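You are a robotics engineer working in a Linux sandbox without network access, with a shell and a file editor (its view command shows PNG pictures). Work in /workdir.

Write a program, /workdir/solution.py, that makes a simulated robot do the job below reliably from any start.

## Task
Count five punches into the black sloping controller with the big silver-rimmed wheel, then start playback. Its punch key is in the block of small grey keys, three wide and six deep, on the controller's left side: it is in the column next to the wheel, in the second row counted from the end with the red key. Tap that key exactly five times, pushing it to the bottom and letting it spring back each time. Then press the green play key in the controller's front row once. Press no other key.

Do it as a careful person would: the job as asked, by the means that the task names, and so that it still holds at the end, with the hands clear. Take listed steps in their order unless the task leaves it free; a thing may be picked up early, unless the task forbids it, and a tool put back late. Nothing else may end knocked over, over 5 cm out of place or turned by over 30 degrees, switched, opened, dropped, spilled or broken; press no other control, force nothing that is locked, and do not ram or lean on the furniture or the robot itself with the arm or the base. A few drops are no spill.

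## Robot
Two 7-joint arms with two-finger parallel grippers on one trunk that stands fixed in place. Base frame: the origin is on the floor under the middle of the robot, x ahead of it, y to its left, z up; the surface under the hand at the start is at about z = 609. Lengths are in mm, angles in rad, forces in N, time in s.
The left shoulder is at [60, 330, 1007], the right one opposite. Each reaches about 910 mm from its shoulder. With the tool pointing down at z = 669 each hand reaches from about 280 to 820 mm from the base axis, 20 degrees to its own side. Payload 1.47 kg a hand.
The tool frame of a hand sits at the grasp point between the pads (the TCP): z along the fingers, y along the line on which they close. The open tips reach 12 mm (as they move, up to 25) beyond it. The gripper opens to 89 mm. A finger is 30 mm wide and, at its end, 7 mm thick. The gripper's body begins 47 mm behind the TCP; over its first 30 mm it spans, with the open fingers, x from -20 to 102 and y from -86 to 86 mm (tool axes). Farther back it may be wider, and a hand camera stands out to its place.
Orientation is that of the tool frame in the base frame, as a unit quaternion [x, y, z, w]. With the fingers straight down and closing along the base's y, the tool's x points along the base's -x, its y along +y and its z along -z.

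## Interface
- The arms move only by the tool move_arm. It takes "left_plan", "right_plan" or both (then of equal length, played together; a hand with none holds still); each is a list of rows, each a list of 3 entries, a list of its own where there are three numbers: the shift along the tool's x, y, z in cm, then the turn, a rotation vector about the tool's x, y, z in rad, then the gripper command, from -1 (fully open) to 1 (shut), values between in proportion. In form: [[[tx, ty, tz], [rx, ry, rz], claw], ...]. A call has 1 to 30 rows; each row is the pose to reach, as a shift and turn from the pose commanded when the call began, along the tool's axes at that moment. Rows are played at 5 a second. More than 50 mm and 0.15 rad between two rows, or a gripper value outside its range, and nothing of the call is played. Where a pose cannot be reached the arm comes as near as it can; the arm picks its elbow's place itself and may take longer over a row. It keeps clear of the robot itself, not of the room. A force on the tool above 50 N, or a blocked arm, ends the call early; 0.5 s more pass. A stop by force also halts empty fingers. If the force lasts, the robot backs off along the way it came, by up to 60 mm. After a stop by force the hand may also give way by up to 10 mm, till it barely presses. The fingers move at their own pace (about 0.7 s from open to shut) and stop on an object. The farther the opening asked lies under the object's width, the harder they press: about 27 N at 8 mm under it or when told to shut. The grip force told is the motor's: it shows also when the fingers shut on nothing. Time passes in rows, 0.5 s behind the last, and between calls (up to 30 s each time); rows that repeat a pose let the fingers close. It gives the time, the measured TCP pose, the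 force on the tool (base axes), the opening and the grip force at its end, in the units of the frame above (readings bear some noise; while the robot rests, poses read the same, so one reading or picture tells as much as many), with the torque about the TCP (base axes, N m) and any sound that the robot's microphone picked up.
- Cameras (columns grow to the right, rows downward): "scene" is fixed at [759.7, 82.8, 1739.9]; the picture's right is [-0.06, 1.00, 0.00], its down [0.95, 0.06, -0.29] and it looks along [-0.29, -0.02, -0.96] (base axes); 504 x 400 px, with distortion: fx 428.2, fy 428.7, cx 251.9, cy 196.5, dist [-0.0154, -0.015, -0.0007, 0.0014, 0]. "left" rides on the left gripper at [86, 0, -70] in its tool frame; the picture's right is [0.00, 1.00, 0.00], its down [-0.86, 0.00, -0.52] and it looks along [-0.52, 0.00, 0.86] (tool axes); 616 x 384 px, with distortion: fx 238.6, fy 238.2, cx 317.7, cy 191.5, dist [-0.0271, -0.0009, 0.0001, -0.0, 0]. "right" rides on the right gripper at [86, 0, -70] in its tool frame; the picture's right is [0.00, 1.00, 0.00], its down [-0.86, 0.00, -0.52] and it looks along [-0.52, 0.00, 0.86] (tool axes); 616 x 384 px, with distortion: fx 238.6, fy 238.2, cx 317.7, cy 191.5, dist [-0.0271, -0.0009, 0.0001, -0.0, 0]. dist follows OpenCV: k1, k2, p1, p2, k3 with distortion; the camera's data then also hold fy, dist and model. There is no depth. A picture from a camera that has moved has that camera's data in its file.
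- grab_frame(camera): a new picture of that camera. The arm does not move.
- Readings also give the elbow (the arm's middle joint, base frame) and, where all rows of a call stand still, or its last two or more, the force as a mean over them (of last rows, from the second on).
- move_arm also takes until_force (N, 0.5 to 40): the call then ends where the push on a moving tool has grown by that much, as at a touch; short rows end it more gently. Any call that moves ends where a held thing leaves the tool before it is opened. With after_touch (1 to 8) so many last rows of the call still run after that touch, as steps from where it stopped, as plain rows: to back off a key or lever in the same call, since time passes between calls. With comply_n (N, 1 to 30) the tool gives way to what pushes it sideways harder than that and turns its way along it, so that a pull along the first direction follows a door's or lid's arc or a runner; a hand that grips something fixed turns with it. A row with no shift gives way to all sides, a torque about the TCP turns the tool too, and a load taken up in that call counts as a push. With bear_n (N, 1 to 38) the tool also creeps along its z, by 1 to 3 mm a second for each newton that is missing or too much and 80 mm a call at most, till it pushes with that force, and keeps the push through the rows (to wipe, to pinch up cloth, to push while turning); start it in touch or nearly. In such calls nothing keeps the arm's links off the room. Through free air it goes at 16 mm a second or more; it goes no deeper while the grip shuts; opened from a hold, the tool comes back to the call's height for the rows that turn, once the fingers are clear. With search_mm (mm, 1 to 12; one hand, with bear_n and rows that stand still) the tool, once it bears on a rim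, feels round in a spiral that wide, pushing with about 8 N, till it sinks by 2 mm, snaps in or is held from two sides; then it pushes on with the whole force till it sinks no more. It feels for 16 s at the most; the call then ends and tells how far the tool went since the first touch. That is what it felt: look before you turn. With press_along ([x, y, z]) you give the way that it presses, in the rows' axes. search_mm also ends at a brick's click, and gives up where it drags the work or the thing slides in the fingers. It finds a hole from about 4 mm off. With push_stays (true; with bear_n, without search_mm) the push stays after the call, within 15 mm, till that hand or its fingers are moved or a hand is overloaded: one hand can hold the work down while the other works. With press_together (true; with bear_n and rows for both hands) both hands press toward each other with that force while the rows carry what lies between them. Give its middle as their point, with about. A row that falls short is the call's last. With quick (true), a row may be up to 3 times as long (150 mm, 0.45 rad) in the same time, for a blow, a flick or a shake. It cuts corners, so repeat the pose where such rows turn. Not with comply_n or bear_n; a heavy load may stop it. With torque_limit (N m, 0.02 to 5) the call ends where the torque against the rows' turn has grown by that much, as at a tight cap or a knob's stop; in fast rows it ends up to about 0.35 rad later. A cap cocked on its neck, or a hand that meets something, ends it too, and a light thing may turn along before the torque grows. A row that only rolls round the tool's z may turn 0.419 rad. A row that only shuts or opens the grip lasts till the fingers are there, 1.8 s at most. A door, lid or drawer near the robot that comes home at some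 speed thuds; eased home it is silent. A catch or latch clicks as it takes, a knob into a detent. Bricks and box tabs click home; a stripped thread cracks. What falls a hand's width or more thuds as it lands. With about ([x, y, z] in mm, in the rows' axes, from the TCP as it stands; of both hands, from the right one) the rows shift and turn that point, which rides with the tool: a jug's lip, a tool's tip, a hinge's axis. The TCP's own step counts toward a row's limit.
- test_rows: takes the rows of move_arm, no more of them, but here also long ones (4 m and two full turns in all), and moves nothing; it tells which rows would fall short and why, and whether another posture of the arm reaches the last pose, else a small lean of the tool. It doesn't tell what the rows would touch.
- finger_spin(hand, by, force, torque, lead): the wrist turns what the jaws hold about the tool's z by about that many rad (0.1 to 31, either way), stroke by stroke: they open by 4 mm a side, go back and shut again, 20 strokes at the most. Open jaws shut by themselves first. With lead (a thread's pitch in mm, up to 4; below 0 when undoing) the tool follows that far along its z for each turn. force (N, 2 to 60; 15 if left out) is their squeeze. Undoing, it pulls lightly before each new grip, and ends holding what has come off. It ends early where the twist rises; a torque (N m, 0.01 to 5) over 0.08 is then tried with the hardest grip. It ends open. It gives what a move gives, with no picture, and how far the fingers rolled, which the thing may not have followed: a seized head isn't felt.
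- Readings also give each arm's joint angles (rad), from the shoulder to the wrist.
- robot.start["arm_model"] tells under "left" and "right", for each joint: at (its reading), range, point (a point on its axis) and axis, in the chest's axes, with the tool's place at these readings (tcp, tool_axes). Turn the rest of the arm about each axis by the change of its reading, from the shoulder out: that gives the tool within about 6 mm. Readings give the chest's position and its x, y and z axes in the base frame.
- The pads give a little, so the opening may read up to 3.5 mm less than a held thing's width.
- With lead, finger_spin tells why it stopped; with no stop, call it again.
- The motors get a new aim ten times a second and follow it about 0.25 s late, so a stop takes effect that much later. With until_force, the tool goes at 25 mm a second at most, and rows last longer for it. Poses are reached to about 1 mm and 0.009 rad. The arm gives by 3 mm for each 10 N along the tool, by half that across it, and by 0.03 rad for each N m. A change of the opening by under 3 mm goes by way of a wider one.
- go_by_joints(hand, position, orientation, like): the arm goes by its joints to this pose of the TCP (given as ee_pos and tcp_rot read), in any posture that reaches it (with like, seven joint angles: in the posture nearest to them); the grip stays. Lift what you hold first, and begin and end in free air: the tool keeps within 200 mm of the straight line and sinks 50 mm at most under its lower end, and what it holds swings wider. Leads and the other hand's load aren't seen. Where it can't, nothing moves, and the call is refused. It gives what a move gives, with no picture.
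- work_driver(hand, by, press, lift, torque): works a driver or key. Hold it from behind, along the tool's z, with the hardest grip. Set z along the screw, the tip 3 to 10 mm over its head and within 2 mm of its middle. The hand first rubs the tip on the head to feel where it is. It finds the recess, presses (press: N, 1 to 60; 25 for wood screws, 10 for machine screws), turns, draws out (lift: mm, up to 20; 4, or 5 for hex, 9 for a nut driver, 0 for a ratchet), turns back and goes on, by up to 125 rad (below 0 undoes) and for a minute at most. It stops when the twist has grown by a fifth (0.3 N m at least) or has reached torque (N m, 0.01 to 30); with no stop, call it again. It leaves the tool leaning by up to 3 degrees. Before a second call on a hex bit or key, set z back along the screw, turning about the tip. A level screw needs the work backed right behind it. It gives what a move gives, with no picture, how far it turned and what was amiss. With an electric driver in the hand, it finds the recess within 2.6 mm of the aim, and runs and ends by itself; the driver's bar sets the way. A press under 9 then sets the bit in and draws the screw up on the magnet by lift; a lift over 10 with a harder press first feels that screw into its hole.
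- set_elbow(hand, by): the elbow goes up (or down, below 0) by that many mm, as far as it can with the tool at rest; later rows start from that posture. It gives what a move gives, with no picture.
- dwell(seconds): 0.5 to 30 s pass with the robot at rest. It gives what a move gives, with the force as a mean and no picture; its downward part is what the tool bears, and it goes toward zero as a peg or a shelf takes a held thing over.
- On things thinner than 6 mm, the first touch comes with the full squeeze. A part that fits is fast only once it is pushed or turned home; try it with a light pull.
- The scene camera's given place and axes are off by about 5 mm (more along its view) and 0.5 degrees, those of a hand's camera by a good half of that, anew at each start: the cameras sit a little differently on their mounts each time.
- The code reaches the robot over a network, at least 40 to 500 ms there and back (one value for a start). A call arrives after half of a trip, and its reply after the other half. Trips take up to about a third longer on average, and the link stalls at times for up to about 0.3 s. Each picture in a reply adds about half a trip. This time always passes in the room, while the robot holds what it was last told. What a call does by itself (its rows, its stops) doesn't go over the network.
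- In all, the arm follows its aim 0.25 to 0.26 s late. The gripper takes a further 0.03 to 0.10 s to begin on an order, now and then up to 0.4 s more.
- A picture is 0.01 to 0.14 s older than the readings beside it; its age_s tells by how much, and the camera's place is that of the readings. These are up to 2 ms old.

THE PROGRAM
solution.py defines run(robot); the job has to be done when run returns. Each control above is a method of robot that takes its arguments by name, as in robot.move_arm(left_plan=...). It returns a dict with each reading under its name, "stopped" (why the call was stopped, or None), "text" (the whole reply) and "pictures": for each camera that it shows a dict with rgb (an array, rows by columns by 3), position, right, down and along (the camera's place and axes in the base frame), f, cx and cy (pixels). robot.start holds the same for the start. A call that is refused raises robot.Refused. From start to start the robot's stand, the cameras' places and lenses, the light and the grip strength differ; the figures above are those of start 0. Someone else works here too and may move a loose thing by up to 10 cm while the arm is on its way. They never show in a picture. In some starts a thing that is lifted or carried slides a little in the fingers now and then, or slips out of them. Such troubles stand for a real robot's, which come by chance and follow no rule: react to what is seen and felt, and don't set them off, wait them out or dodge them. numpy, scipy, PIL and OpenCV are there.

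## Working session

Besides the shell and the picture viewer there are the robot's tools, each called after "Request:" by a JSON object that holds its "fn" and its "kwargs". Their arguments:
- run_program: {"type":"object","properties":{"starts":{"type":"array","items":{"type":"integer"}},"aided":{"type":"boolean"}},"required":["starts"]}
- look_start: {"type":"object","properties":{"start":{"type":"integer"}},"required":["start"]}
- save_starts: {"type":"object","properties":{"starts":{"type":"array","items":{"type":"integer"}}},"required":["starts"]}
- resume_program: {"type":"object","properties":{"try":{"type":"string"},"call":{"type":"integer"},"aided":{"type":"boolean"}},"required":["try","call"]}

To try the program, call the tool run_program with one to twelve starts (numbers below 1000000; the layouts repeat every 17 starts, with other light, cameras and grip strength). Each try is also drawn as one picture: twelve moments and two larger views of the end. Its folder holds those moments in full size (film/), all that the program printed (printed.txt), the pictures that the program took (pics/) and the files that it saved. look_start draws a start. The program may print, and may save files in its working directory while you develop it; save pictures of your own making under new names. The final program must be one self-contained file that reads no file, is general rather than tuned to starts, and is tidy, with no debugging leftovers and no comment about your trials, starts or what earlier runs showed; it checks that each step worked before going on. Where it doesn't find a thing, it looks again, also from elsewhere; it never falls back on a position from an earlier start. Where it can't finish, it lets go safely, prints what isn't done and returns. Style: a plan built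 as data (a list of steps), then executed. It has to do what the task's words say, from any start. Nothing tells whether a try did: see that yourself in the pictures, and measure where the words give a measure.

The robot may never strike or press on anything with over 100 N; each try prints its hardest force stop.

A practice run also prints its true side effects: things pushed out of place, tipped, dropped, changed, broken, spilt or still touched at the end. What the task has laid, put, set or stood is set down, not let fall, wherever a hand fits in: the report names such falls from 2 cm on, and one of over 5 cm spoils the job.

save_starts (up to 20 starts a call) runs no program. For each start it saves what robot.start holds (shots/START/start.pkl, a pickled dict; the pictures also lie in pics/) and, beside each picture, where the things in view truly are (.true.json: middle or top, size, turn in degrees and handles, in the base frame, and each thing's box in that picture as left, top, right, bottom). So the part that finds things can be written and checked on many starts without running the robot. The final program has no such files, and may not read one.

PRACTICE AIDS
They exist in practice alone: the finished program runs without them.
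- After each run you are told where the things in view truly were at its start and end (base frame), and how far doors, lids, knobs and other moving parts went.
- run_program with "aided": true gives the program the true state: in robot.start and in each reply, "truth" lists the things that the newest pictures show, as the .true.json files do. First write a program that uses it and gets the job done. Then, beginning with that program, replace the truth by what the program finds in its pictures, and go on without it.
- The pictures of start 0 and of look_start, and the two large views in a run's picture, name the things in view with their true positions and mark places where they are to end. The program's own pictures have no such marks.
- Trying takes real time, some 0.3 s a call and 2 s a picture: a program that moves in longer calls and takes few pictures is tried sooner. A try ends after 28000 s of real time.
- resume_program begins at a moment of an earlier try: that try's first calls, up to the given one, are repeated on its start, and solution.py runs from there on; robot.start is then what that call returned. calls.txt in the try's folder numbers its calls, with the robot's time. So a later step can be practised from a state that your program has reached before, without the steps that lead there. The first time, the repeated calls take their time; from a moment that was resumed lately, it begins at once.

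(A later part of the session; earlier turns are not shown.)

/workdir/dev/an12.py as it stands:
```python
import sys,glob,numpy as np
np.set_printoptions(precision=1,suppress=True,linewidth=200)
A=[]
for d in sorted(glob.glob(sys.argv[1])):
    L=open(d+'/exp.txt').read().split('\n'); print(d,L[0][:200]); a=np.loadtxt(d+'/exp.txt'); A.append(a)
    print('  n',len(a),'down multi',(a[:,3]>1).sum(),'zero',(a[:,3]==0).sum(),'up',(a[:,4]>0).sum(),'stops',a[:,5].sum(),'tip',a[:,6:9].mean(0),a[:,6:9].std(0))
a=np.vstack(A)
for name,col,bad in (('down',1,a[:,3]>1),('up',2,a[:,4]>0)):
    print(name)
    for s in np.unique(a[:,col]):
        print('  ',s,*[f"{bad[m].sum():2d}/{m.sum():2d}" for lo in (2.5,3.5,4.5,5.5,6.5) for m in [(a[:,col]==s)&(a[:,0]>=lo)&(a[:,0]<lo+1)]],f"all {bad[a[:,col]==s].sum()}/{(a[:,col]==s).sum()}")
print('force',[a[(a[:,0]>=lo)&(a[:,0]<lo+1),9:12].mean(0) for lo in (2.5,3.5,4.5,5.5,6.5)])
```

Request:
{"fn": "run_program", "kwargs": {"starts": [0,1,2], "aided": true}}

```text
start 0: the program crashed; ended at 655 s after 435 calls; force stops 0; side effects: controller was pushed out of place; ctl drop was pressed out of turn; ctl replace was pressed out of turn; picture: runs/022_start0/film.png
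truly, at the start (base frame, mm): play key middle [781.0, -9.0, 847.0], slid to -0.0 (shut 0.0, open 2.0); space key middle [670.0, -230.0, 789.0], slid to -0.0 (shut 0.0, open 2.0); alt key middle [671.0, -159.0, 789.0], slid to -0.0 (shut 0.0, open 2.0); meta key middle [671.0, -133.0, 789.0], slid to -0.0 (shut 0.0, open 2.0); alt key middle [669.0, -300.0, 789.0], slid to -0.0 (shut 0.0, open 2.0); letter b key middle [690.0, -221.0, 791.0], slid to -0.0 (shut 0.0, open 2.0); letter v key middle [690.0, -203.0, 791.0], slid to -0.0 (shut 0.0, open 2.0); letter n key middle [690.0, -240.0, 791.0], slid to -0.0 (shut 0.0, open 2.0); letter c key middle [690.0, -184.0, 791.0], slid to -0.0 (shut 0.0, open 2.0); letter m key middle [689.0, -259.0, 791.0], slid to -0.0 (shut 0.0, open 2.0); ctrl key middle [671.0, -107.0, 789.0], slid to -0.0 (shut 0.0, open 2.0); menu key middle [669.0, -326.0, 789.0], slid to -0.0 (shut 0.0, open 2.0); letter x key middle [690.0, -165.0, 791.0], slid to -0.0 (shut 0.0, open 2.0); comma key middle [689.0, -278.0, 791.0], slid to -0.0 (shut 0.0, open 2.0); letter z key middle [691.0, -146.0, 791.0], slid to -0.0 (shut 0.0, open 2.0); full stop key middle [689.0, -297.0, 791.0], slid to -0.0 (shut 0.0, open 2.0)
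truly, at the end (base frame, mm): punch key middle [904.0, -16.0, 864.0], slid to -0.0 (shut 0.0, open 2.0); record key middle [864.0, 14.0, 857.0], slid to -0.0 (shut 0.0, open 2.0); nudge key middle [905.0, 0.0, 867.0], slid to -0.0 (shut 0.0, open 2.0); read key middle [921.0, 14.0, 874.0], slid to -0.0 (shut 0.0, open 2.0); write key middle [920.0, -2.0, 871.0], slid to -0.0 (shut 0.0, open 2.0); touch key middle [919.0, -18.0, 869.0], slid to -0.0 (shut 0.0, open 2.0); arm key middle [936.0, 13.0, 878.0], slid to -0.0 (shut 0.0, open 2.0); controller mute key middle [935.0, -3.0, 876.0], slid to -0.0 (shut 0.0, open 2.0); solo key middle [935.0, -19.0, 873.0], slid to -0.0 (shut 0.0, open 2.0); loop key middle [951.0, 11.0, 883.0], slid to -0.0 (shut 0.0, open 2.0); click key middle [951.0, -5.0, 880.0], slid to -0.0 (shut 0.0, open 2.0); bars key middle [950.0, -20.0, 877.0], slid to -0.0 (shut 0.0, open 2.0); rewind key middle [861.0, -61.0, 845.0], slid to -0.0 (shut 0.0, open 2.0); save key middle [967.0, 10.0, 887.0], slid to -0.0 (shut 0.0, open 2.0); undo key middle [966.0, -6.0, 884.0], slid to -0.0 (shut 0.0, open 2.0); jog wheel middle [911.0, -68.0, 864.0], turned to 0.6 degrees (shut 0.0, open 360.0)
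truly, parts that move: play key slides from 0 (shut) to 2 (open) mm: -0 at the start, -0 to -0 on the way, -0 at the end; space key slides from 0 (shut) to 2 (open) mm: -0 at the start, -0 to -0 on the way, -0 at the end; alt key slides from 0 (shut) to 2 (open) mm: -0 at the start, -0 to -0 on the way, -0 at the end; meta key slides from 0 (shut) to 2 (open) mm: -0 at the start, -0 to -0 on the way, -0 at the end; letter b key slides from 0 (shut) to 2 (open) mm: -0 at the start, -0 to -0 on the way, -0 at the end; letter v key slides from 0 (shut) to 2 (open) mm: -0 at the start, -0 to -0 on the way, -0 at the end; letter n key slides from 0 (shut) to 2 (open) mm: -0 at the start, -0 to -0 on the way, -0 at the end; letter c key slides from 0 (shut) to 2 (open) mm: -0 at the start, -0 to -0 on the way, -0 at the end
Traceback (most recent call last):
  File "solution.py", line 616, in run
    old=job.panel; assert job.glance()
                          ~~~~~~~~~~^^
AssertionError

start 1: the program crashed; ended at 636 s after 503 calls; force stops 0; side effects: controller was pushed out of place; ctl replace was pressed out of turn; picture: runs/022_start1/film.png
truly, at the start (base frame, mm): play key middle [731.0, -9.0, 847.0], slid to -0.0 (shut 0.0, open 2.0); alt key middle [621.0, -159.0, 789.0], slid to -0.0 (shut 0.0, open 2.0); meta key middle [621.0, -133.0, 789.0], slid to -0.0 (shut 0.0, open 2.0); ctrl key middle [621.0, -107.0, 789.0], slid to -0.0 (shut 0.0, open 2.0); space key middle [620.0, -230.0, 789.0], slid to -0.0 (shut 0.0, open 2.0); letter x key middle [640.0, -165.0, 791.0], slid to -0.0 (shut 0.0, open 2.0); letter z key middle [641.0, -146.0, 791.0], slid to -0.0 (shut 0.0, open 2.0); letter c key middle [640.0, -184.0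, 791.0], slid to -0.0 (shut 0.0, open 2.0); shift key middle [641.0, -115.0, 791.0], slid to -0.0 (shut 0.0, open 2.0); letter v key middle [640.0, -203.0, 791.0], slid to -0.0 (shut 0.0, open 2.0); letter b key middle [640.0, -221.0, 791.0], slid to -0.0 (shut 0.0, open 2.0); letter s key middle [659.0, -156.0, 793.0], slid to -0.0 (shut 0.0, open 2.0); letter n key middle [640.0, -240.0, 791.0], slid to -0.0 (shut 0.0, open 2.0); letter d key middle [658.0, -175.0, 793.0], slid to -0.0 (shut 0.0, open 2.0); letter a key middle [659.0, -137.0, 793.0], slid to -0.0 (shut 0.0, open 2.0); letter f key middle [658.0, -193.0, 793.0], slid to -0.0 (shut 0.0, open 2.0)
truly, at the end (base frame, mm): punch key middle [862.0, -10.0, 865.0], slid to -0.0 (shut 0.0, open 2.0); play key middle [817.0, -26.0, 850.0], slid to -0.0 (shut 0.0, open 2.0); record key middle [825.0, 24.0, 858.0], slid to -0.0 (shut 0.0, open 2.0); drop key middle [851.0, 24.0, 866.0], slid to -0.0 (shut 0.0, open 2.0); stop key middle [821.0, -1.0, 854.0], slid to -0.0 (shut 0.0, open 2.0); trim key middle [867.0, 21.0, 870.0], slid to -0.0 (shut 0.0, open 2.0); nudge key middle [864.0, 5.0, 867.0], slid to -0.0 (shut 0.0, open 2.0); read key middle [882.0, 18.0, 874.0], slid to -0.0 (shut 0.0, open 2.0); write key middle [879.0, 2.0, 871.0], slid to -0.0 (shut 0.0, open 2.0); touch key middle [877.0, -13.0, 869.0], slid to -0.0 (shut 0.0, open 2.0); arm key middle [897.0, 15.0, 878.0], slid to -0.0 (shut 0.0, open 2.0); controller mute key middle [894.0, -1.0, 876.0], slid to -0.0 (shut 0.0, open 2.0); solo key middle [892.0, -16.0, 873.0], slid to -0.0 (shut 0.0, open 2.0); rewind key middle [813.0, -50.0, 847.0], slid to -0.0 (shut 0.0, open 2.0); loop key middle [912.0, 12.0, 882.0], slid to -0.0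 (shut 0.0, open 2.0); click key middle [910.0, -4.0, 880.0], slid to -0.0 (shut 0.0, open 2.0)
truly, parts that move: play key slides from 0 (shut) to 2 (open) mm: -0 at the start, -0 to -0 on the way, -0 at the end; alt key slides from 0 (shut) to 2 (open) mm: -0 at the start, -0 to -0 on the way, -0 at the end; meta key slides from 0 (shut) to 2 (open) mm: -0 at the start, -0 to -0 on the way, -0 at the end; ctrl key slides from 0 (shut) to 2 (open) mm: -0 at the start, -0 to -0 on the way, -0 at the end; space key slides from 0 (shut) to 2 (open) mm: -0 at the start, -0 to -0 on the way, -0 at the end; letter x key slides from 0 (shut) to 2 (open) mm: -0 at the start, -0 to -0 on the way, -0 at the end; letter z key slides from 0 (shut) to 2 (open) mm: -0 at the start, -0 to -0 on the way, -0 at the end; letter c key slides from 0 (shut) to 2 (open) mm: -0 at the start, -0 to -0 on the way, -0 at the end
Traceback (most recent call last):
  File "solution.py", line 616, in run
    old=job.panel; assert job.glance()
                          ~~~~~~~~~~^^
AssertionError

start 2: the program crashed; ended at 650 s after 503 calls; force stops 0; side effects: controller was pushed out of place; ctl replace was pressed out of turn; picture: runs/022_start2/film.png
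truly, at the start (base frame, mm): punch key middle [763.0, -24.0, 861.0], slid to -0.0 (shut 0.0, open 2.0); play key middle [731.0, -59.0, 847.0], slid to -0.0 (shut 0.0, open 2.0); trackpad middle [635.0, 149.0, 784.0], turned -87.0 degrees; c two piano key middle [488.0, 103.0, 670.0], turned to -0.0 degrees (shut 0.0, open 3.0); c sharp two piano key middle [523.0, 91.0, 678.0], turned to -0.0 degrees (shut 0.0, open 3.0); synth power switch middle [613.0, 160.0, 702.0], turned to 14.0 degrees (shut -14.0, open 14.0); d two piano key middle [487.0, 78.0, 670.0], turned to -0.0 degrees (shut 0.0, open 3.0); d sharp two piano key middle [523.0, 64.0, 678.0], turned to -0.0 degrees (shut 0.0, open 3.0); e two piano key middle [488.0, 52.0, 670.0], turned to -0.0 degrees (shut 0.0, open 3.0); record key middle [717.0, -10.0, 847.0], slid to -0.0 (shut 0.0, open 2.0); f two piano key middle [487.0, 33.0, 670.0], turned to -0.0 degrees (shut 0.0, open 3.0); drop key middle [740.0, 2.0, 856.0], slid to -0.0 (shut 0.0, open 2.0); f sharp two piano key middle [523.0, 22.0, 678.0], turned to -0.0 degrees (shut 0.0, open 3.0); pitch wheel middle [616.0, 101.0, 685.0], turned to 0.0 degrees (shut -35.0, open 35.0); trim key middle [755.0, 6.0, 861.0], slid to -0.0 (shut 0.0, open 2.0); g two piano key middle [486.0, 8.0, 670.0], turned to -0.0 degrees (shut 0.0, open 3.0)
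truly, at the end (base frame, mm): punch key middle [864.0, -58.0, 865.0], slid to -0.0 (shut 0.0, open 2.0); play key middle [819.0, -74.0, 851.0], slid to -0.0 (shut 0.0, open 2.0); record key middle [827.0, -24.0, 858.0], slid to -0.0 (shut 0.0, open 2.0); drop key middle [854.0, -24.0, 866.0], slid to -0.0 (shut 0.0, open 2.0); stop key middle [823.0, -49.0, 855.0], slid to -0.0 (shut 0.0, open 2.0); nudge key middle [866.0, -43.0, 868.0], slid to -0.0 (shut 0.0, open 2.0); trim key middle [869.0, -27.0, 870.0], slid to -0.0 (shut 0.0, open 2.0); write key middle [881.0, -46.0, 872.0], slid to -0.0 (shut 0.0, open 2.0); read key middle [884.0, -30.0, 874.0], slid to -0.0 (shut 0.0, open 2.0); touch key middle [879.0, -61.0, 869.0], slid to -0.0 (shut 0.0, open 2.0); controller mute key middle [897.0, -49.0, 876.0], slid to -0.0 (shut 0.0, open 2.0); arm key middle [899.0, -33.0, 878.0], slid to -0.0 (shut 0.0, open 2.0); solo key middle [894.0, -65.0, 873.0], slid to -0.0 (shut 0.0, open 2.0); rewind key middle [815.0, -99.0, 847.0], slid to -0.0 (shut 0.0, open 2.0); click key middle [912.0, -52.0, 880.0], slid to -0.0 (shut 0.0, open 2.0); loop key middle [914.0, -36.0, 882.0], slid to -0.0 (shut 0.0, open 2.0)
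truly, parts that move: punch key slides from 0 (shut) to 2 (open) mm: -0 at the start, -0 to 1.5 on the way, -0 at the end; play key slides from 0 (shut) to 2 (open) mm: -0 at the start, -0 to -0 on the way, -0 at the end; c two piano key turns from 0 (shut) to 3 (open) degrees: -0 at the start, -0 to -0 on the way, -0 at the end; c sharp two piano key turns from 0 (shut) to 3 (open) degrees: -0 at the start, -0 to -0 on the way, -0 at the end; synth power switch turns from -14 (shut) to 14 (open) degrees: 14 at the start, 14 to 14 on the way, 14 at the end; d two piano key turns from 0 (shut) to 3 (open) degrees: -0 at the start, -0 to -0 on the way, -0 at the end; d sharp two piano key turns from 0 (shut) to 3 (open) degrees: -0 at the start, -0 to -0 on the way, -0 at the end; e two piano key turns from 0 (shut) to 3 (open) degrees: -0 at the start, -0 to -0 on the way, -0 at the end
Traceback (most recent call last):
  File "solution.py", line 616, in run
    old=job.panel; assert job.glance()
                          ~~~~~~~~~~^^
AssertionError
```

```bash
cd /workdir; python dev/an12.py 'runs/022_*'
```

```text
runs/022_start0 # bottom [[-3.3082825748872566, 4.540135247214466, 0.0], [-2.974441331317365, 4.199910695289701, 0.0], [-3.1540410987542575, 4.628981098591412, 0.0]]
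  n 192 down multi 47 zero 1 up 109 stops 0.0 tip [ 0.7  0.9 -0.7] [0.7 0.7 0.6]
runs/022_start1 # bottom [[-2.7328404587466206, 5.49466657079861, 0.0], [-2.6269654888765235, 6.134937865718571, 0.0], [-2.514435280330977, 4.73575120515833, 0.0]]
  n 224 down multi 27 zero 3 up 102 stops 0.0 tip [ 0.4  0.9 -0.7] [0.6 0.6 0.5]
runs/022_start2 # bottom [[-2.8848096395183225, 4.405646444790196, 1.5], [-3.0011374569844453, 5.221234950926756, 1.5], [-2.8343687677744303, 4.500665362001924, 1.5]]
  n 224 down multi 39 zero 1 up 98 stops 0.0 tip [ 0.5  0.8 -0.7] [0.9 0.8 0.5]
down
   3.0  6/32  4/21  6/22  3/14  6/26 all 25/115
   4.5  6/30  2/14  5/17  6/16  4/30 all 23/110
   6.0  8/18 13/41  3/19  7/41  4/22 all 35/141
   8.0  5/29  7/32  5/19  5/32  0/19 all 22/131
   10.0  2/25  4/43  1/38  1/23  0/14 all 8/143
up
   3.0  6/27  7/29 15/31  9/17 22/27 all 59/131
   4.5  4/28  6/19 14/22 26/34 13/15 all 66/121
   6.0  5/37  8/39 10/15 21/27 13/20 all 57/138
   8.0  0/12 13/32 16/22 23/27 23/29 all 75/122
   10.0  1/30  5/32 16/25 17/21 13/20 all 52/128
force [array([-0.9, -0.8,  3.9]), array([-1.1, -1.1,  4.8]), array([-1.4, -1.5,  5.6]), array([-1.8, -1.5,  6.6]), array([-1.9, -1.7,  7.7])]
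```

```bash
cd /workdir; cat dev/main.py
```

```text
"""Counts five punches into the sloping desk controller, then starts its playback.

The controller is recognised by its wheel and the keys round it. One hand, shut and leaning, taps
with the lower edge of its fingertips. The hand's camera is first calibrated against the controller,
every tap is lined up in a new picture, ended by force and confirmed by the key's click.
"""
from collections import namedtuple

import cv2
import numpy as np
from scipy.optimize import least_squares
from scipy.spatial.transform import Rotation

Pose = namedtuple("Pose", "origin axes")
Mark = namedtuple("Mark", "kind at size weight")
Sighting = namedtuple("Sighting", "view found pixels panel")
Step = namedtuple("Step", "what action arguments")

# The controller's face in mm, along the panel's axes: u to the right, v up the slope, n out of the face.
# Small keys go by (column from the left, row from the red key's end); the origin is on top of key (3, 2).
SLOPE = np.radians(20.0)
WHEEL = Mark("wheel", (51.3, 10.8, 9.0), (56.0, 56.0), 2.0)
WHEEL_RIM = 3.6
SMALL_KEYS = {(column, row): Mark("small", (16.0 * (column - 3), 16.0 * (row - 2), 0.0), (8.5, 6.5), 0.5)
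              for column in range(1, 4) for row in range(1, 7)}
FRONT_KEYS = {name: Mark("front", (-26.8 + 25.5 * i, -42.8, 0.0), (19.0, 9.0), weight)
              for i, (name, weight) in enumerate(
                  [("record", 1.0), ("stop", 0.4), ("play", 1.0), ("rewind", 0.4), ("forward", 0.4)])}
PALE_KEYS = [Mark("pale", (21.0 + 15.0 * i, v, 0.0), (12.0, 7.5), 1.0) for i in range(5) for v in (53.0, 66.0)]
MARKS = [WHEEL, *SMALL_KEYS.values(), *FRONT_KEYS.values(), *PALE_KEYS]
MARK_AT = np.array([mark.at for mark in MARKS])
MARK_WEIGHT = np.array([mark.weight for mark in MARKS])
PLAY_LAMP = (24.2, -31.5, -2.5)

# Where the fingertips' edge comes down. On the punch key it keeps toward the side with no neighbour.
PUNCH_SPOT = np.add(SMALL_KEYS[3, 2].at, (1.0, 0.0, 0.0))
PLAY_SPOT = np.array(FRONT_KEYS["play"].at)
PUNCHES = 5

# The hand.
SHUT, OPEN = 1.0, -1.0
TIP = np.array([-13.5, 0.0, 25.0])  # the lower edge of the shut fingertips, in the tool frame
LEAN = 30.0  # degrees from the panel's normal, so that this edge alone touches
NO_MOUNT = np.zeros(6)
MOUNT_SPREAD = np.array([3.0, 3.0, 5.0, 0.008, 0.008, 0.008])
# Half width of the shut fingers in their camera's picture against the distance below its centre, in focal lengths.
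FINGER_OUTLINE = ((0.08, 0.19, 0.21, 0.40, 0.44, 0.80), (0.09, 0.09, 0.18, 0.20, 0.28, 0.55))

# Places of the tip on the panel's axes, with the hand's lean and roll in degrees.
OVERVIEW = ((15.0, -70.0, 130.0), LEAN, 0.0)
CALIBRATION_VIEWS = [((15.0, -65.0, 50.0), 25.0, 40.0), ((15.0, -65.0, 50.0), 25.0, -40.0),
                     ((15.0, -70.0, 60.0), 5.0, 0.0), ((15.0, -65.0, 45.0), 38.0, 0.0)]
# Places of the tip in the base frame (y toward the hand's own side) from which to look over the desk.
LOOKOUTS = [(560.0, 80.0, 1100.0), (540.0, 280.0, 1100.0), (540.0, -80.0, 1100.0)]
ASIDE = 320.0

# Tapping, in mm and N.
TRAVEL_HEIGHT = 35.0
HOVER = 7.0
AIM_TOLERANCE = np.array([1.5, 1.0, 2.5])
TAP_STEP = 0.6
TAP_DEPTH = 8.5
TAP_FORCE = 3.5
BUMP_FORCE = 8.0


class Failure(Exception):
    """A step cannot be done."""


# ---------------------------------------------------------------------------------------------- geometry

def turn(rotvec):
    return Rotation.from_rotvec(rotvec).as_matrix()


def to_base(pose, points):
    return pose.origin + np.asarray(points, float) @ pose.axes.T


def to_local(pose, points):
    return (points - pose.origin) @ pose.axes


def nudged(pose, change):
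    """The pose shifted by change[:3] and turned by change[3:], along its own axes."""
    return Pose(to_base(pose, change[:3]), pose.axes @ turn(change[3:]))


def between(pose, goal):
    """The change by which a pose has to be nudged to become the goal."""
    return np.r_[to_local(pose, goal.origin), Rotation.from_matrix(pose.axes.T @ goal.axes).as_rotvec()]


def resting_axes(heading):
    """The panel's axes when the controller stands level and its slope rises toward this heading."""
    return turn([0, 0, heading - np.pi / 2]) @ turn([SLOPE, 0, 0])


def stance(panel, tip, lean=LEAN, roll=0.0):
    """The tool's pose with its tip at this place on the panel's axes, pointing up the slope, camera on top."""
    upright = np.array([[0.0, 1.0, 0.0], [1.0, 0.0, 0.0], [0.0, 0.0, -1.0]])
    axes = panel.axes @ turn([np.radians(lean), 0, 0]) @ upright @ turn([0, 0, np.radians(roll)])
    return Pose(to_base(panel, tip) - axes @ TIP, axes)


# ------------------------------------------------------------------------------------------------ seeing

class View:
    """One picture and its camera. A `mount` is a correction to the camera's stated pose."""

    def __init__(self, picture, fingers_shut=False):
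        self.rgb = np.asarray(picture["rgb"], np.float32)
        self.light = np.sqrt(self.rgb.max(axis=2))
        self.stated = Pose(np.array(picture["position"], float),
                           np.column_stack([picture["right"], picture["down"], picture["along"]]))
        self.focal = np.array([picture["f"], picture.get("fy", picture["f"])])
        self.centre = np.array([picture["cx"], picture["cy"]])
        self.dist = np.array(picture.get("dist", np.zeros(5)), float)
        self.fingers_shut = fingers_shut

    def project(self, points, mount):
        local = to_local(nudged(self.stated, mount), points)
        depth = np.maximum(local[..., 2], 1.0)
        x, y = np.clip(local[..., 0] / depth, -2, 2), np.clip(local[..., 1] / depth, -2, 2)
        k1, k2, p1, p2, k3 = self.dist
        r2 = x * x + y * y
        radial = 1 + r2 * (k1 + r2 * (k2 + r2 * k3))
        bent = np.stack([x * radial + 2 * p1 * x * y + p2 * (r2 + 2 * x * x),
                         y * radial + 2 * p2 * x * y + p1 * (r2 + 2 * y * y)], axis=-1)
        return bent * self.focal + self.centre

    def point_at(self, pixel, depth, mount):
        matrix = np.array([[self.focal[0], 0, self.centre[0]], [0, self.focal[1], self.centre[1]], [0, 0, 1]])
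        x, y = cv2.undistortPoints(np.array([[pixel]], float), matrix, self.dist).ravel()
        return to_base(nudged(self.stated, mount), depth * np.array([x, y, 1.0]))

    def shows(self, pixels):
        """Which of these pixels lie in the picture and clear of the shut fingers."""
        height, width = self.light.shape
        inside = ((pixels >= 1) & (pixels <= [width - 2, height - 2])).all(axis=-1)
        if not self.fingers_shut:
            return inside
        x, y = np.moveaxis((pixels - self.centre) / self.focal, -1, 0)
        return inside & (np.abs(x) > np.interp(y, *FINGER_OUTLINE, left=-1))


def sample(image, pixels):
    pixels = pixels.astype(np.float32)
    return cv2.remap(image, pixels[..., 0], pixels[..., 1], cv2.INTER_LINEAR, borderMode=cv2.BORDER_REPLICATE)


def grid(half_u, half_v, step):
    """Points `step` apart that fill a rectangle about the origin of the panel's plane."""
    columns, rows = round(half_u / step), round(half_v / step)
    u, v = np.meshgrid(np.arange(-columns, columns + 1) * step, np.arange(-rows, rows + 1) * step)
    return np.stack([u, v, np.zeros_like(u)], axis=-1)


def drawing(mark, step, blur):
    """A mark drawn bright on dark, `step` mm to a pixel."""
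    half = np.array(mark.size) / 2
    points = grid(*(half + (6.0 if mark is WHEEL else 2.0)), step)[..., :2]
    if mark is WHEEL:
        inside = WHEEL_RIM / 2 - np.abs(np.linalg.norm(points, axis=-1) - half[0] + WHEEL_RIM / 2)
    else:
        inside = (half - np.abs(points)).min(axis=-1)
    return np.tanh(inside / blur).astype(np.float32)


def peak(three):
    """Offset of the top of a parabola through three evenly spaced values."""
    return 0.5 * (three[0] - three[2]) / min(three[0] - 2 * three[1] + three[2], -1e-9)


def in_sight(view, panel, mount):
    """Indices of the marks that the picture should show."""
    corners = np.array([[-0.5, -0.5, 0], [-0.5, 0.5, 0], [0.5, -0.5, 0], [0.5, 0.5, 0]])
    outlines = np.array([mark.at + corners * (*mark.size, 0) * (0.6 if mark is WHEEL else 1) for mark in MARKS])
    return np.flatnonzero(view.shows(view.project(to_base(panel, outlines), mount)).all(axis=1))


def measure_marks(view, panel, mount, reach):
    """The marks that are found within `reach` mm of where the panel's pose puts them."""
    mm_per_pixel = np.linalg.norm(panel.origin - view.stated.origin) / view.focal[0]
    step = max(0.35, mm_per_pixel / 3)
    span = int(np.ceil(reach / step))
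    found, pixels = [], []
    for index in in_sight(view, panel, mount):
        template = drawing(MARKS[index], step, 1.2 * mm_per_pixel)
        points = MARK_AT[index] + grid(*(np.array(template.shape[::-1]) // 2 + span) * step, step)
        patch = sample(view.light, view.project(to_base(panel, points), mount))
        score = cv2.matchTemplate(patch, template, cv2.TM_CCOEFF_NORMED)
        row, column = np.unravel_index(score.argmax(), score.shape)
        if score[row, column] > 0.4 and 0 < row < 2 * span and 0 < column < 2 * span:
            shift = np.array([column - span + peak(score[row, column - 1:column + 2]),
                              row - span + peak(score[row - 1:row + 2, column]), 0])
            found.append(index)
            pixels.append(view.project(to_base(panel, MARK_AT[index] + step * shift), mount))
    return Sighting(view, np.array(found, int), np.reshape(pixels, (-1, 2)), panel)


def misfit(sighting, panel, mount):
    return sighting.view.project(to_base(panel, MARK_AT[sighting.found]), mount) - sighting.pixels


def fit(sightings, panel, mount, free_mount=False):
    """The panel's pose, and if it is free the camera's mount, that explain the sightings best."""
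    def unpack(x):
        return nudged(panel, x[:6]), x[6:] if free_mount else mount

    def residuals(x):
        pose, correction = unpack(x)
        seen = [(misfit(s, pose, correction) * MARK_WEIGHT[s.found, None]).ravel() for s in sightings]
        standing_level = 10 * (pose.axes[2] - resting_axes(0)[2])
        return np.concatenate([*seen, standing_level, 0.3 * correction / MOUNT_SPREAD])

    first = np.r_[np.zeros(6), mount] if free_mount else np.zeros(6)
    return unpack(least_squares(residuals, first, loss="soft_l1", f_scale=0.4, x_scale="jac", max_nfev=60).x)


def track(view, panel, mount):
    """Refines a close guess of the panel's pose in one picture; None if the picture does not bear it out."""
    for reach in (5.5, 3.5, 2.5):
        sighting = measure_marks(view, panel, mount, reach)
        if len(sighting.found) < 12:
            return None
        panel, _ = fit([sighting], panel, mount)
    agree = np.linalg.norm(misfit(sighting, panel, mount), axis=1) < 1.5
    found = sighting.found[agree]
    expected, wheel = in_sight(view, panel, mount), MARKS.index(WHEEL)
    if len(found) < max(14, 0.65 * len(expected)) or (wheel in expected and wheel not in found):
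        return None
    return Sighting(view, found, sighting.pixels[agree], panel)


def wheel_candidates(view):
    """Depth and pixel of the few rings that look most like the wheel's rim."""
    step = 2.8
    template = drawing(WHEEL, step, step)
    rings = []
    for zoom in np.geomspace(0.14, 1.6, 52):
        image = cv2.resize(view.light, None, fx=zoom, fy=zoom,
                           interpolation=cv2.INTER_AREA if zoom < 1 else cv2.INTER_LINEAR)
        score = cv2.matchTemplate(image, template, cv2.TM_CCOEFF_NORMED)
        tops = (score > 0.35) & (score == cv2.dilate(score, np.ones((9, 9), np.uint8)))
        for row, column in zip(*np.nonzero(tops)):
            pixel = (np.array([column, row]) + len(template) / 2) / zoom - 0.5
            rings.append((score[row, column], zoom * step * view.focal[0], pixel))
    kept = []
    for _, depth, pixel in sorted(rings, key=lambda ring: -ring[0]):
        if len(kept) < 5 and all(np.linalg.norm(pixel - other) > 6 for _, other in kept):
            kept.append((depth, pixel))
    return kept


def search(view, mount):
    """Finds the controller anywhere in a picture: a ring first, then the heading at which the keys fit round it."""
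    cross = np.array([[0, 0, 0], [1, 0, 0], [-1, 0, 0], [0, 1, 0], [0, -1, 0]])
    probes = np.array([mark.at + cross * (mark.size[0] / 2 + 2, mark.size[1] / 2 + 2, 0)
                       for mark in MARKS if mark is not WHEEL]) - WHEEL.at
    headings = np.array([resting_axes(heading) for heading in np.radians(np.arange(0, 360, 2))])
    turned = np.einsum("hij,mpj->hmpi", headings, probes)
    for depth, pixel in wheel_candidates(view):
        guesses = []
        for scale in np.arange(0.88, 1.13, 0.02):
            middle = view.point_at(pixel, depth * scale, mount)
            pixels = view.project(middle + turned, mount)
            light = sample(view.light, pixels.reshape(len(headings), -1, 2)).reshape(pixels.shape[:-1])
            contrast = np.clip(light[..., 0] - np.median(light[..., 1:], axis=-1), -1.5, 1.5)
            score = (contrast * view.shows(pixels[:, :, 0])).sum(axis=1)
            axes = headings[score.argmax()]
            guesses.append((score.max(), Pose(middle - axes @ WHEEL.at, axes)))
        for _, guess in sorted(guesses, key=lambda pair: -pair[0])[:2]:
            sighting = track(view, guess, mount)
            if sighting:
                return sighting
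    return None


def colour(sighting, at, half_size, mount):
    """Mean RGB of a rectangle on the panel."""
    points = to_base(sighting.panel, at + grid(*half_size, 0.5))
    return sample(sighting.view.rgb, sighting.view.project(points, mount)).mean(axis=(0, 1))


def keys_are_red_and_green(sighting, mount):
    """Whether the record key is red and the play key green, beside the pale keys' neutral grey."""
    grey = np.mean([colour(sighting, key.at, (4, 2.5), mount) for key in PALE_KEYS], axis=0)
    record, play = (colour(sighting, FRONT_KEYS[name].at, (8, 3.5), mount) / grey for name in ("record", "play"))
    return record.argmax() == 0 and play.argmax() == 1


# ------------------------------------------------------------------------------------------------ moving

class Hand:
    """One arm. Rows count from the pose last commanded, so that pose is kept beside the measured one."""

    def __init__(self, robot, side):
        self.robot = robot
        self.side = side
        self.outward = 1.0 if side == "left" else -1.0
        self.claw = OPEN
        self.mount = NO_MOUNT
        self.reading = robot.start
        self.aim = self.pose

    @property
    def pose(self):
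        return Pose(np.array(self.reading[f"{self.side}_ee_pos"], float),
                    Rotation.from_quat(self.reading[f"{self.side}_tcp_rot"]).as_matrix())

    @property
    def tip(self):
        return to_base(self.pose, TIP)

    def look(self):
        return View(self.robot.grab_frame(camera=self.side)["pictures"][self.side], self.claw == SHUT)

    def is_at(self, goal):
        way = between(self.pose, goal)
        return np.linalg.norm(way[:3]) < 4 and np.linalg.norm(way[3:]) < 0.04

    def note(self, reading, aim):
        self.reading = reading
        self.aim = aim if self.is_at(aim) and not reading["stopped"] else self.pose

    def follow(self, poses, **options):
        """Passes through these poses in one call, one to a row."""
        ways = [between(self.aim, pose) for pose in poses]
        rows = [[(way[:3] / 10).tolist(), way[3:].tolist(), self.claw] for way in ways]
        self.note(self.robot.move_arm(**{f"{self.side}_plan": rows}, **options), poses[-1])
        return self.reading

    def shut(self):
        self.claw = SHUT
        if self.follow([self.aim] * 2)[f"{self.side}_width"] > 3:
            raise Failure("the fingers did not shut")

    def move(self, goal):
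        """Goes straight to a pose and lets the arm settle there."""
        for _ in range(3):
            way = between(self.aim, goal)
            needed = max(1, int(np.ceil(max(np.linalg.norm(way[:3]) / 30, np.linalg.norm(way[3:]) / 0.11))))
            poses = [nudged(self.aim, way * k / needed) for k in range(1, min(needed, 27) + 1)]
            stopped = self.follow(poses + poses[-1:] * 3)["stopped"]
            if np.linalg.norm(self.reading[f"{self.side}_wrist_force"]) > BUMP_FORCE:
                raise Failure("the hand met something")
            if self.is_at(goal):
                return
            if stopped:
                break
        raise Failure(f"the {self.side} hand did not get there ({stopped or 'out of reach'})")

    def swing(self, goal):
        """Goes to a pose in free air that may need another posture of the arm."""
        if np.linalg.norm(between(self.aim, goal)[3:]) > 1.2:
            self.note(self.robot.go_by_joints(hand=self.side, position=goal.origin.tolist(),
                                              orientation=Rotation.from_matrix(goal.axes).as_quat().tolist()), goal)
            if self.reading["stopped"]:
                raise Failure(f"the {self.side} arm was stopped ({self.reading['stopped']})")
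        self.move(goal)


# ----------------------------------------------------------------------------------------------- the job

class Job:
    def __init__(self, robot):
        self.robot = robot
        self.hands = [Hand(robot, "left"), Hand(robot, "right")]
        self.hand = None
        self.panel = None

    def find_controller(self):
        for camera in ("scene", "left", "right"):
            sighting = search(View(self.robot.start["pictures"][camera]), NO_MOUNT)
            if sighting:
                self.panel = sighting.panel
                return
        self.take_hand(self.hands[0])
        self.look_around()

    def take_hand(self, hand):
        """Makes room for this hand and shuts its fingers."""
        other, = (each for each in self.hands if each is not hand)
        x, _, z = other.pose.origin
        other.move(Pose(np.array([x, other.outward * ASIDE, z]), other.pose.axes))
        hand.shut()
        self.hand = hand

    def choose_hand(self):
        """Takes the hand that reaches the keys; of two, the one that points less along its arm and so has a freer wrist."""
        if self.hand:
            return
        pointing = self.panel.axes[:2, 1]

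        def straightness(hand):
            arm = self.panel.origin[:2] - self.robot.start["arm_model"][hand.side]["point"][0][:2]
            return pointing @ arm / np.linalg.norm(arm)

        self.take_hand(min(self.hands, key=straightness))

    def look_around(self):
        """Looks for the controller with the scene camera and from several places above the desk."""
        for x, y, z in LOOKOUTS:
            self.hand.swing(stance(Pose(np.array([x, self.hand.outward * y, z]), resting_axes(0)), (0, 0, 0)))
            sighting = (search(self.hand.look(), self.hand.mount)
                        or search(View(self.robot.grab_frame(camera="scene")["pictures"]["scene"]), NO_MOUNT))
            if sighting:
                self.panel = sighting.panel
                return
        raise Failure("the controller was not found")

    def glance(self):
        """Takes the panel's pose from a new picture of the hand's camera; None if that does not show it."""
        view = self.hand.look()
        sighting = track(view, self.panel, self.hand.mount) or search(view, self.hand.mount)
        if sighting:
            self.panel = sighting.panel
        return sighting

    def rise(self, height):
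        """Lifts the tip straight off the panel to at least this height."""
        missing = height - to_local(self.panel, self.hand.tip)[2]
        if missing > 2:
            self.hand.move(Pose(self.hand.aim.origin + missing * self.panel.axes[:, 2], self.hand.aim.axes))

    def overview(self):
        """Brings the whole controller into the hand camera's view and returns that sighting."""
        for _ in range(4):
            expected = self.panel.origin
            self.rise(TRAVEL_HEIGHT)
            self.hand.swing(stance(self.panel, *OVERVIEW))
            sighting = self.glance()
            if not sighting:
                self.look_around()
            elif np.linalg.norm(self.panel.origin - expected) < 30:
                return sighting
        raise Failure("the controller did not stay in view")

    def calibrate(self):
        """Finds how the camera sits on the hand from views of the controller with the hand turned several ways."""
        for _ in range(3):
            sightings = [self.overview()]
            if not keys_are_red_and_green(sightings[0], self.hand.mount):
                continue
            for place in CALIBRATION_VIEWS:
                self.hand.move(stance(self.panel, *place))
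                sighting = self.glance()
                if not sighting or np.linalg.norm(sighting.panel.origin - sightings[0].panel.origin) > 20:
                    break
                sightings.append(sighting)
            else:
                panel, mount = fit(sightings, self.panel, self.hand.mount, free_mount=True)
                worst = max(np.median(np.linalg.norm(misfit(s, panel, mount), axis=1)) for s in sightings)
                if worst < 1.2 and (np.abs(mount) < 4 * MOUNT_SPREAD).all():
                    self.panel, self.hand.mount = panel, mount
                    return
        raise Failure("the views of the controller do not agree")

    def line_up(self, spot):
        """Ends with the tip just over the spot, as the newest picture shows; returns the tip's height."""
        hover = spot + (0, 0, HOVER)
        for _ in range(12):
            error = to_local(self.panel, self.hand.tip) - hover
            if np.linalg.norm(error[:2]) > 6:
                self.rise(TRAVEL_HEIGHT)
                self.hand.move(stance(self.panel, spot + (0, 0, TRAVEL_HEIGHT)))
            elif (np.abs(error) > AIM_TOLERANCE).any():
                self.hand.move(stance(self.panel, hover))
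            if not self.glance():
                self.overview()
                continue
            error = to_local(self.panel, self.hand.tip) - hover
            askew = np.linalg.norm(between(self.hand.pose, stance(self.panel, hover))[3:])
            if (np.abs(error) <= AIM_TOLERANCE).all() and askew < 0.06:
                return HOVER + error[2]
        raise Failure("the fingertips could not be lined up with the key")

    def tap(self, spot):
        """One stroke to the key's bottom and back. Only a stroke that made no click is tried again."""
        for attempt in range(3):
            if attempt:
                self.calibrate()
            height = self.line_up(spot)
            reply = self.hand.push(self.panel.axes[:, 2], height)
            self.rise(HOVER - 1)
            if "click" in reply["text"]:
                return
        raise Failure("the key did not click")

    def check_playback(self):
        sighting = self.overview()
        lamp = colour(sighting, PLAY_LAMP, (3, 0.5), self.hand.mount)
        key = colour(sighting, PLAY_SPOT, (8, 3.5), self.hand.mount)
        if lamp.max() < 1.3 * key.max():
            raise Failure("the play lamp is not lit")

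    def withdraw(self):
        if self.hand and self.panel:
            self.rise(OVERVIEW[0][2] - 10)


def build_plan():
    return [
        Step("find the controller", Job.find_controller, ()),
        Step("choose a hand", Job.choose_hand, ()),
        Step("calibrate its camera", Job.calibrate, ()),
        *(Step(f"tap the punch key ({count} of {PUNCHES})", Job.tap, (PUNCH_SPOT,)) for count in range(1, PUNCHES + 1)),
        Step("press the play key", Job.tap, (PLAY_SPOT,)),
        Step("draw back and check that it plays", Job.check_playback, ()),
    ]


def run(robot):
    job = Job(robot)
    plan = build_plan()
    for number, step in enumerate(plan):
        try:
            step.action(job, *step.arguments)
        except (Failure, robot.Refused) as trouble:
            print(f"Stopped: {trouble}. Not done: {'; '.join(rest.what for rest in plan[number:])}.")
            try:
                job.withdraw()
            except (Failure, robot.Refused) as more:
                print(f"The hand could not be drawn back: {more}.")
            return
    print(f"Done: {PUNCHES} punches counted and playback started.")
```

```bash
cd /workdir; cat dev/explib.py; echo ------; cat dev/exp12.py; echo ------; cat dev/an12.py; echo -----; cat dev/exp7.py; ls runs
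```

```text
class Exp:
    def __init__(s,robot):
        np.set_printoptions(precision=1,suppress=True,linewidth=200)
        s.job=job=Job(robot); job.find_controller(); job.choose_hand(); job.calibrate(); s.h=job.hand
        s.out=open('exp.txt','w'); s.rng=np.random.default_rng(1)
    def P(s,*a): print(*a,file=s.out,flush=True)
    def n(s): return (s.h.reading.get('heard') or '').count('click')
    def keys(s): return {q['name']:q['now'] for q in s.h.reading.get('truth',[]) if abs(q.get('now',0))>0.01 and 'key' in q['name']}
    def key(s): return max(s.keys().values(),default=0.)
    def tip(s): return to_local(s.job.panel,s.h.tip)
    def F(s): return np.array(s.h.reading[s.h.side+'_wrist_force'])@s.job.panel.axes
    def setup(s,lean,roll,tip,spot):
        global TIP
        job,h=s.job,s.h
        job.rise(35)
        TIP=np.array(tip,float); stance.__defaults__=(lean,roll)
        spot=np.array(spot,float)
        h.move(stance(job.panel,spot+(0,0,35))); assert job.glance()
        h.move(stance(job.panel,spot+(0,0,7))); assert job.glance()
    def go(s,places,**kw): return s.h.follow([stance(s.job.panel,p) for p in places],**kw)
    def series(s,tag,spot,heights,count=30,slant=0.,contact=-1.3,every=3,**kw):
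        def place(z): return np.add(spot,(0,np.tan(np.radians(slant))*(z-contact),z))
        res=[]; tips=[]; stops=0; t0=s.h.reading['time_s']; p0=s.job.panel
        for k in range(count):
            if k%every==0: s.go([place(heights[-1])]*2)
            s.go([place(z) for z in heights],**kw); res.append(s.n()); tips.append(s.tip()-place(heights[-1]))
            if s.h.reading['stopped']:
                stops+=1; s.go([place(heights[-1])]*2)
            if k%every==every-1: assert s.job.glance()
        s.P(tag,heights,slant or '',kw or '','clicks',''.join(map(str,res)),'stops',stops,'moved',to_local(p0,s.job.panel.origin),'err',np.mean(tips,0),np.std(tips,0))
    def display(s,label):
        g=s.job.glance() 
        view=g.view if g else s.h.look()
        pts=np.array([30.,86.,-2.5])+grid(75,10,0.25)[::-1]
        im=sample(view.rgb,view.project(to_base(s.job.panel,pts),s.h.mount))[:,:,::-1].astype(np.uint8)
        im=np.hstack([im,np.zeros((im.shape[0],160,3),np.uint8)]); cv2.putText(im,label,(605,50),0,0.7,(255,255,255),2)
        s.ims=getattr(s,'ims',[])+[im]; cv2.imwrite('disp.png',np.vstack(s.ims))
    def blind(s,tag,poses,count=30,**kw):
        h=s.h; res=[]; h.follow(poses[-1:]*3)
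        for k in range(count):
            h.follow(poses,**kw); res.append(s.n())
            if h.reading['stopped'] and not kw: res.append('!'); break
        s.P(tag,''.join(str(r) if r=='!' or r<10 else f'({r})' for r in res))
    def pose_for(s,lean,roll,tip,spot):
        global TIP
        job,h=s.job,s.h
        job.rise(35); TIP=np.array((-15,-7,25.)); stance.__defaults__=(30.,0.)
        h.claw=SHUT; p0=job.panel; h.move(stance(job.panel,(0,-30,35))); assert job.glance(); m=to_local(p0,job.panel.origin)
        if np.abs(m).max()>0.8: s.P('   moved',m)
        TIP=np.array(tip,float); stance.__defaults__=(lean,roll)
        h.move(stance(job.panel,np.add(spot,(0,0,35)))); h.move(stance(job.panel,np.add(spot,(0,0,7))))
    def S(s,spot,hs,du=0,dv=0): return [stance(s.job.panel,np.add(spot,(du*(x+2),dv*(x+2),x))) for x in hs]
    def probe(s,spot,hs=(1,0,-1,-2,-3,-4,-5)):
        for x in hs:
            s.h.follow(s.S(spot,(x,x))); s.P('    ',x,s.tip()-spot,s.F(),s.keys(),s.n())
        s.h.follow(s.S(spot,(7,7))); s.P('    q',np.array(s.h.reading[s.h.side+'_joint angles']))
    def claw(s,widths):
        s.h.claw=1-2*widths[-1]/89
        s.h.reading=s.job.robot.move_arm(**{s.h.side+'_plan':[[[0,0,0],[0,0,0],1-2*w/89] for w in widths]}); return s.h.reading
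    def MF(s): return np.array(s.h.reading.get(s.h.side+'_mean force',s.h.reading[s.h.side+'_wrist_force']))@s.job.panel.axes
    def claws(s,tag,widths,count=30):
        res=[]; t0=s.h.reading['time_s']
        for k in range(count): s.claw(widths); res.append(s.n())
        s.P(tag,widths,''.join(map(str,res)),f"{(s.h.reading['time_s']-t0)/count:.2f}s")
    def blend(s,k=0.25):
        h=s.h; h.aim=nudged(h.aim,k*between(h.aim,h.pose))
    def bottom(s,spot):
        out=[]
        for k in range(3):
            s.h.follow(s.S(spot,(3,0,-3,-6,-6,-6,-6))); out.append((s.tip()[2],s.MF()[2],s.key())); s.h.follow(s.S(spot,(0,7,7))); s.blend()
        s.P('# bottom',np.array(out).tolist()); return np.mean([o[0] for o in out])+0.15
------

def run(robot):
    e=Exp(robot); z=np.zeros(3); h=e.h; job=e.job
    e.setup(35.,-35.,(-15,-7,25),z)
    for k in range(4): h.follow(e.S(z,(10,7,7))); e.blend(0.4)
    b=e.bottom(z); p0=job.panel
    for k in range(240):
        depth=e.rng.uniform(2.5,7.5); sd,su=e.rng.choice([3.,4.5,6.,8.,10.],2)
        top=9.; low=b-depth
        down=[x for x in low+sd*np.arange(8)[::-1] if x<top]
        up=[x for x in low+su*np.arange(1,9) if x<top]+[top]
        h.follow(e.S(z,down),); nd=e.n(); t=e.tip(); f=e.F(); st=bool(h.reading['stopped'])
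        h.follow(e.S(z,up)); nu=e.n(); st+=bool(h.reading['stopped']); e.blend()
        e.P(f'{depth:.2f} {sd} {su} {nd} {nu} {int(st)}',*np.round(t-(0,0,b),2),*np.round(f,1))
        if k%8==7:
            old=job.panel; assert job.glance()
            m=to_local(old,job.panel.origin); e.P('# moved',m)
            job.panel=Pose(np.r_[job.panel.origin[:2],p0.origin[2]],job.panel.axes)
------
import sys,glob,numpy as np
np.set_printoptions(precision=1,suppress=True,linewidth=200)
A=[]
for d in sorted(glob.glob(sys.argv[1])):
    L=open(d+'/exp.txt').read().split('\n'); print(d,L[0][:200]); a=np.loadtxt(d+'/exp.txt'); A.append(a)
    print('  n',len(a),'down multi',(a[:,3]>1).sum(),'zero',(a[:,3]==0).sum(),'up',(a[:,4]>0).sum(),'stops',a[:,5].sum(),'tip',a[:,6:9].mean(0),a[:,6:9].std(0))
a=np.vstack(A)
for name,col,bad in (('down',1,a[:,3]>1),('up',2,a[:,4]>0)):
    print(name)
    for s in np.unique(a[:,col]):
        print('  ',s,*[f"{bad[m].sum():2d}/{m.sum():2d}" for lo in (2.5,3.5,4.5,5.5,6.5) for m in [(a[:,col]==s)&(a[:,0]>=lo)&(a[:,0]<lo+1)]],f"all {bad[a[:,col]==s].sum()}/{(a[:,col]==s).sum()}")
print('force',[a[(a[:,0]>=lo)&(a[:,0]<lo+1),9:12].mean(0) for lo in (2.5,3.5,4.5,5.5,6.5)])
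-----

def run(robot):
    e=Exp(robot); spot=np.array([0,64.,0])
    global TIP
    job,h=e.job,e.h
    TIP=np.array((-15,-7,25.)); stance.__defaults__=(30.,-40.)
    h.move(stance(job.panel,(0,0,35))); job.glance()
    h.move(stance(job.panel,(0,0,12))); job.glance()
    h.move(stance(job.panel,spot+(0,0,12)))
    total=0
    for k in range(14):
        e.go([spot+(0,0,7)]*2)
        e.go([spot+(0,0,z) for z in (3.5,0.5,-2.5,-5.5,-5.5,-2.5,0.5,7)]); n=e.n(); total+=n
        h.move(stance(job.panel,(0,10,20)))
        e.display(f'{k+1}: {n} {total}'); e.P(k+1,n,total)
        h.move(stance(job.panel,spot+(0,0,12)))
002_start10
003_start0
004_start0
005_start0
006_start0
006_start1
006_start2
006_start3
006_start4
006_start5
007_start3
008_start2
009_start2
010_start2
011_start2
012_start2
013_start2
014_start2
015_start2
016_start0
016_start1
016_start2
017_start2
018_start2
019_start2
020_start2
021_start2
022_start0
022_start1
022_start2
```

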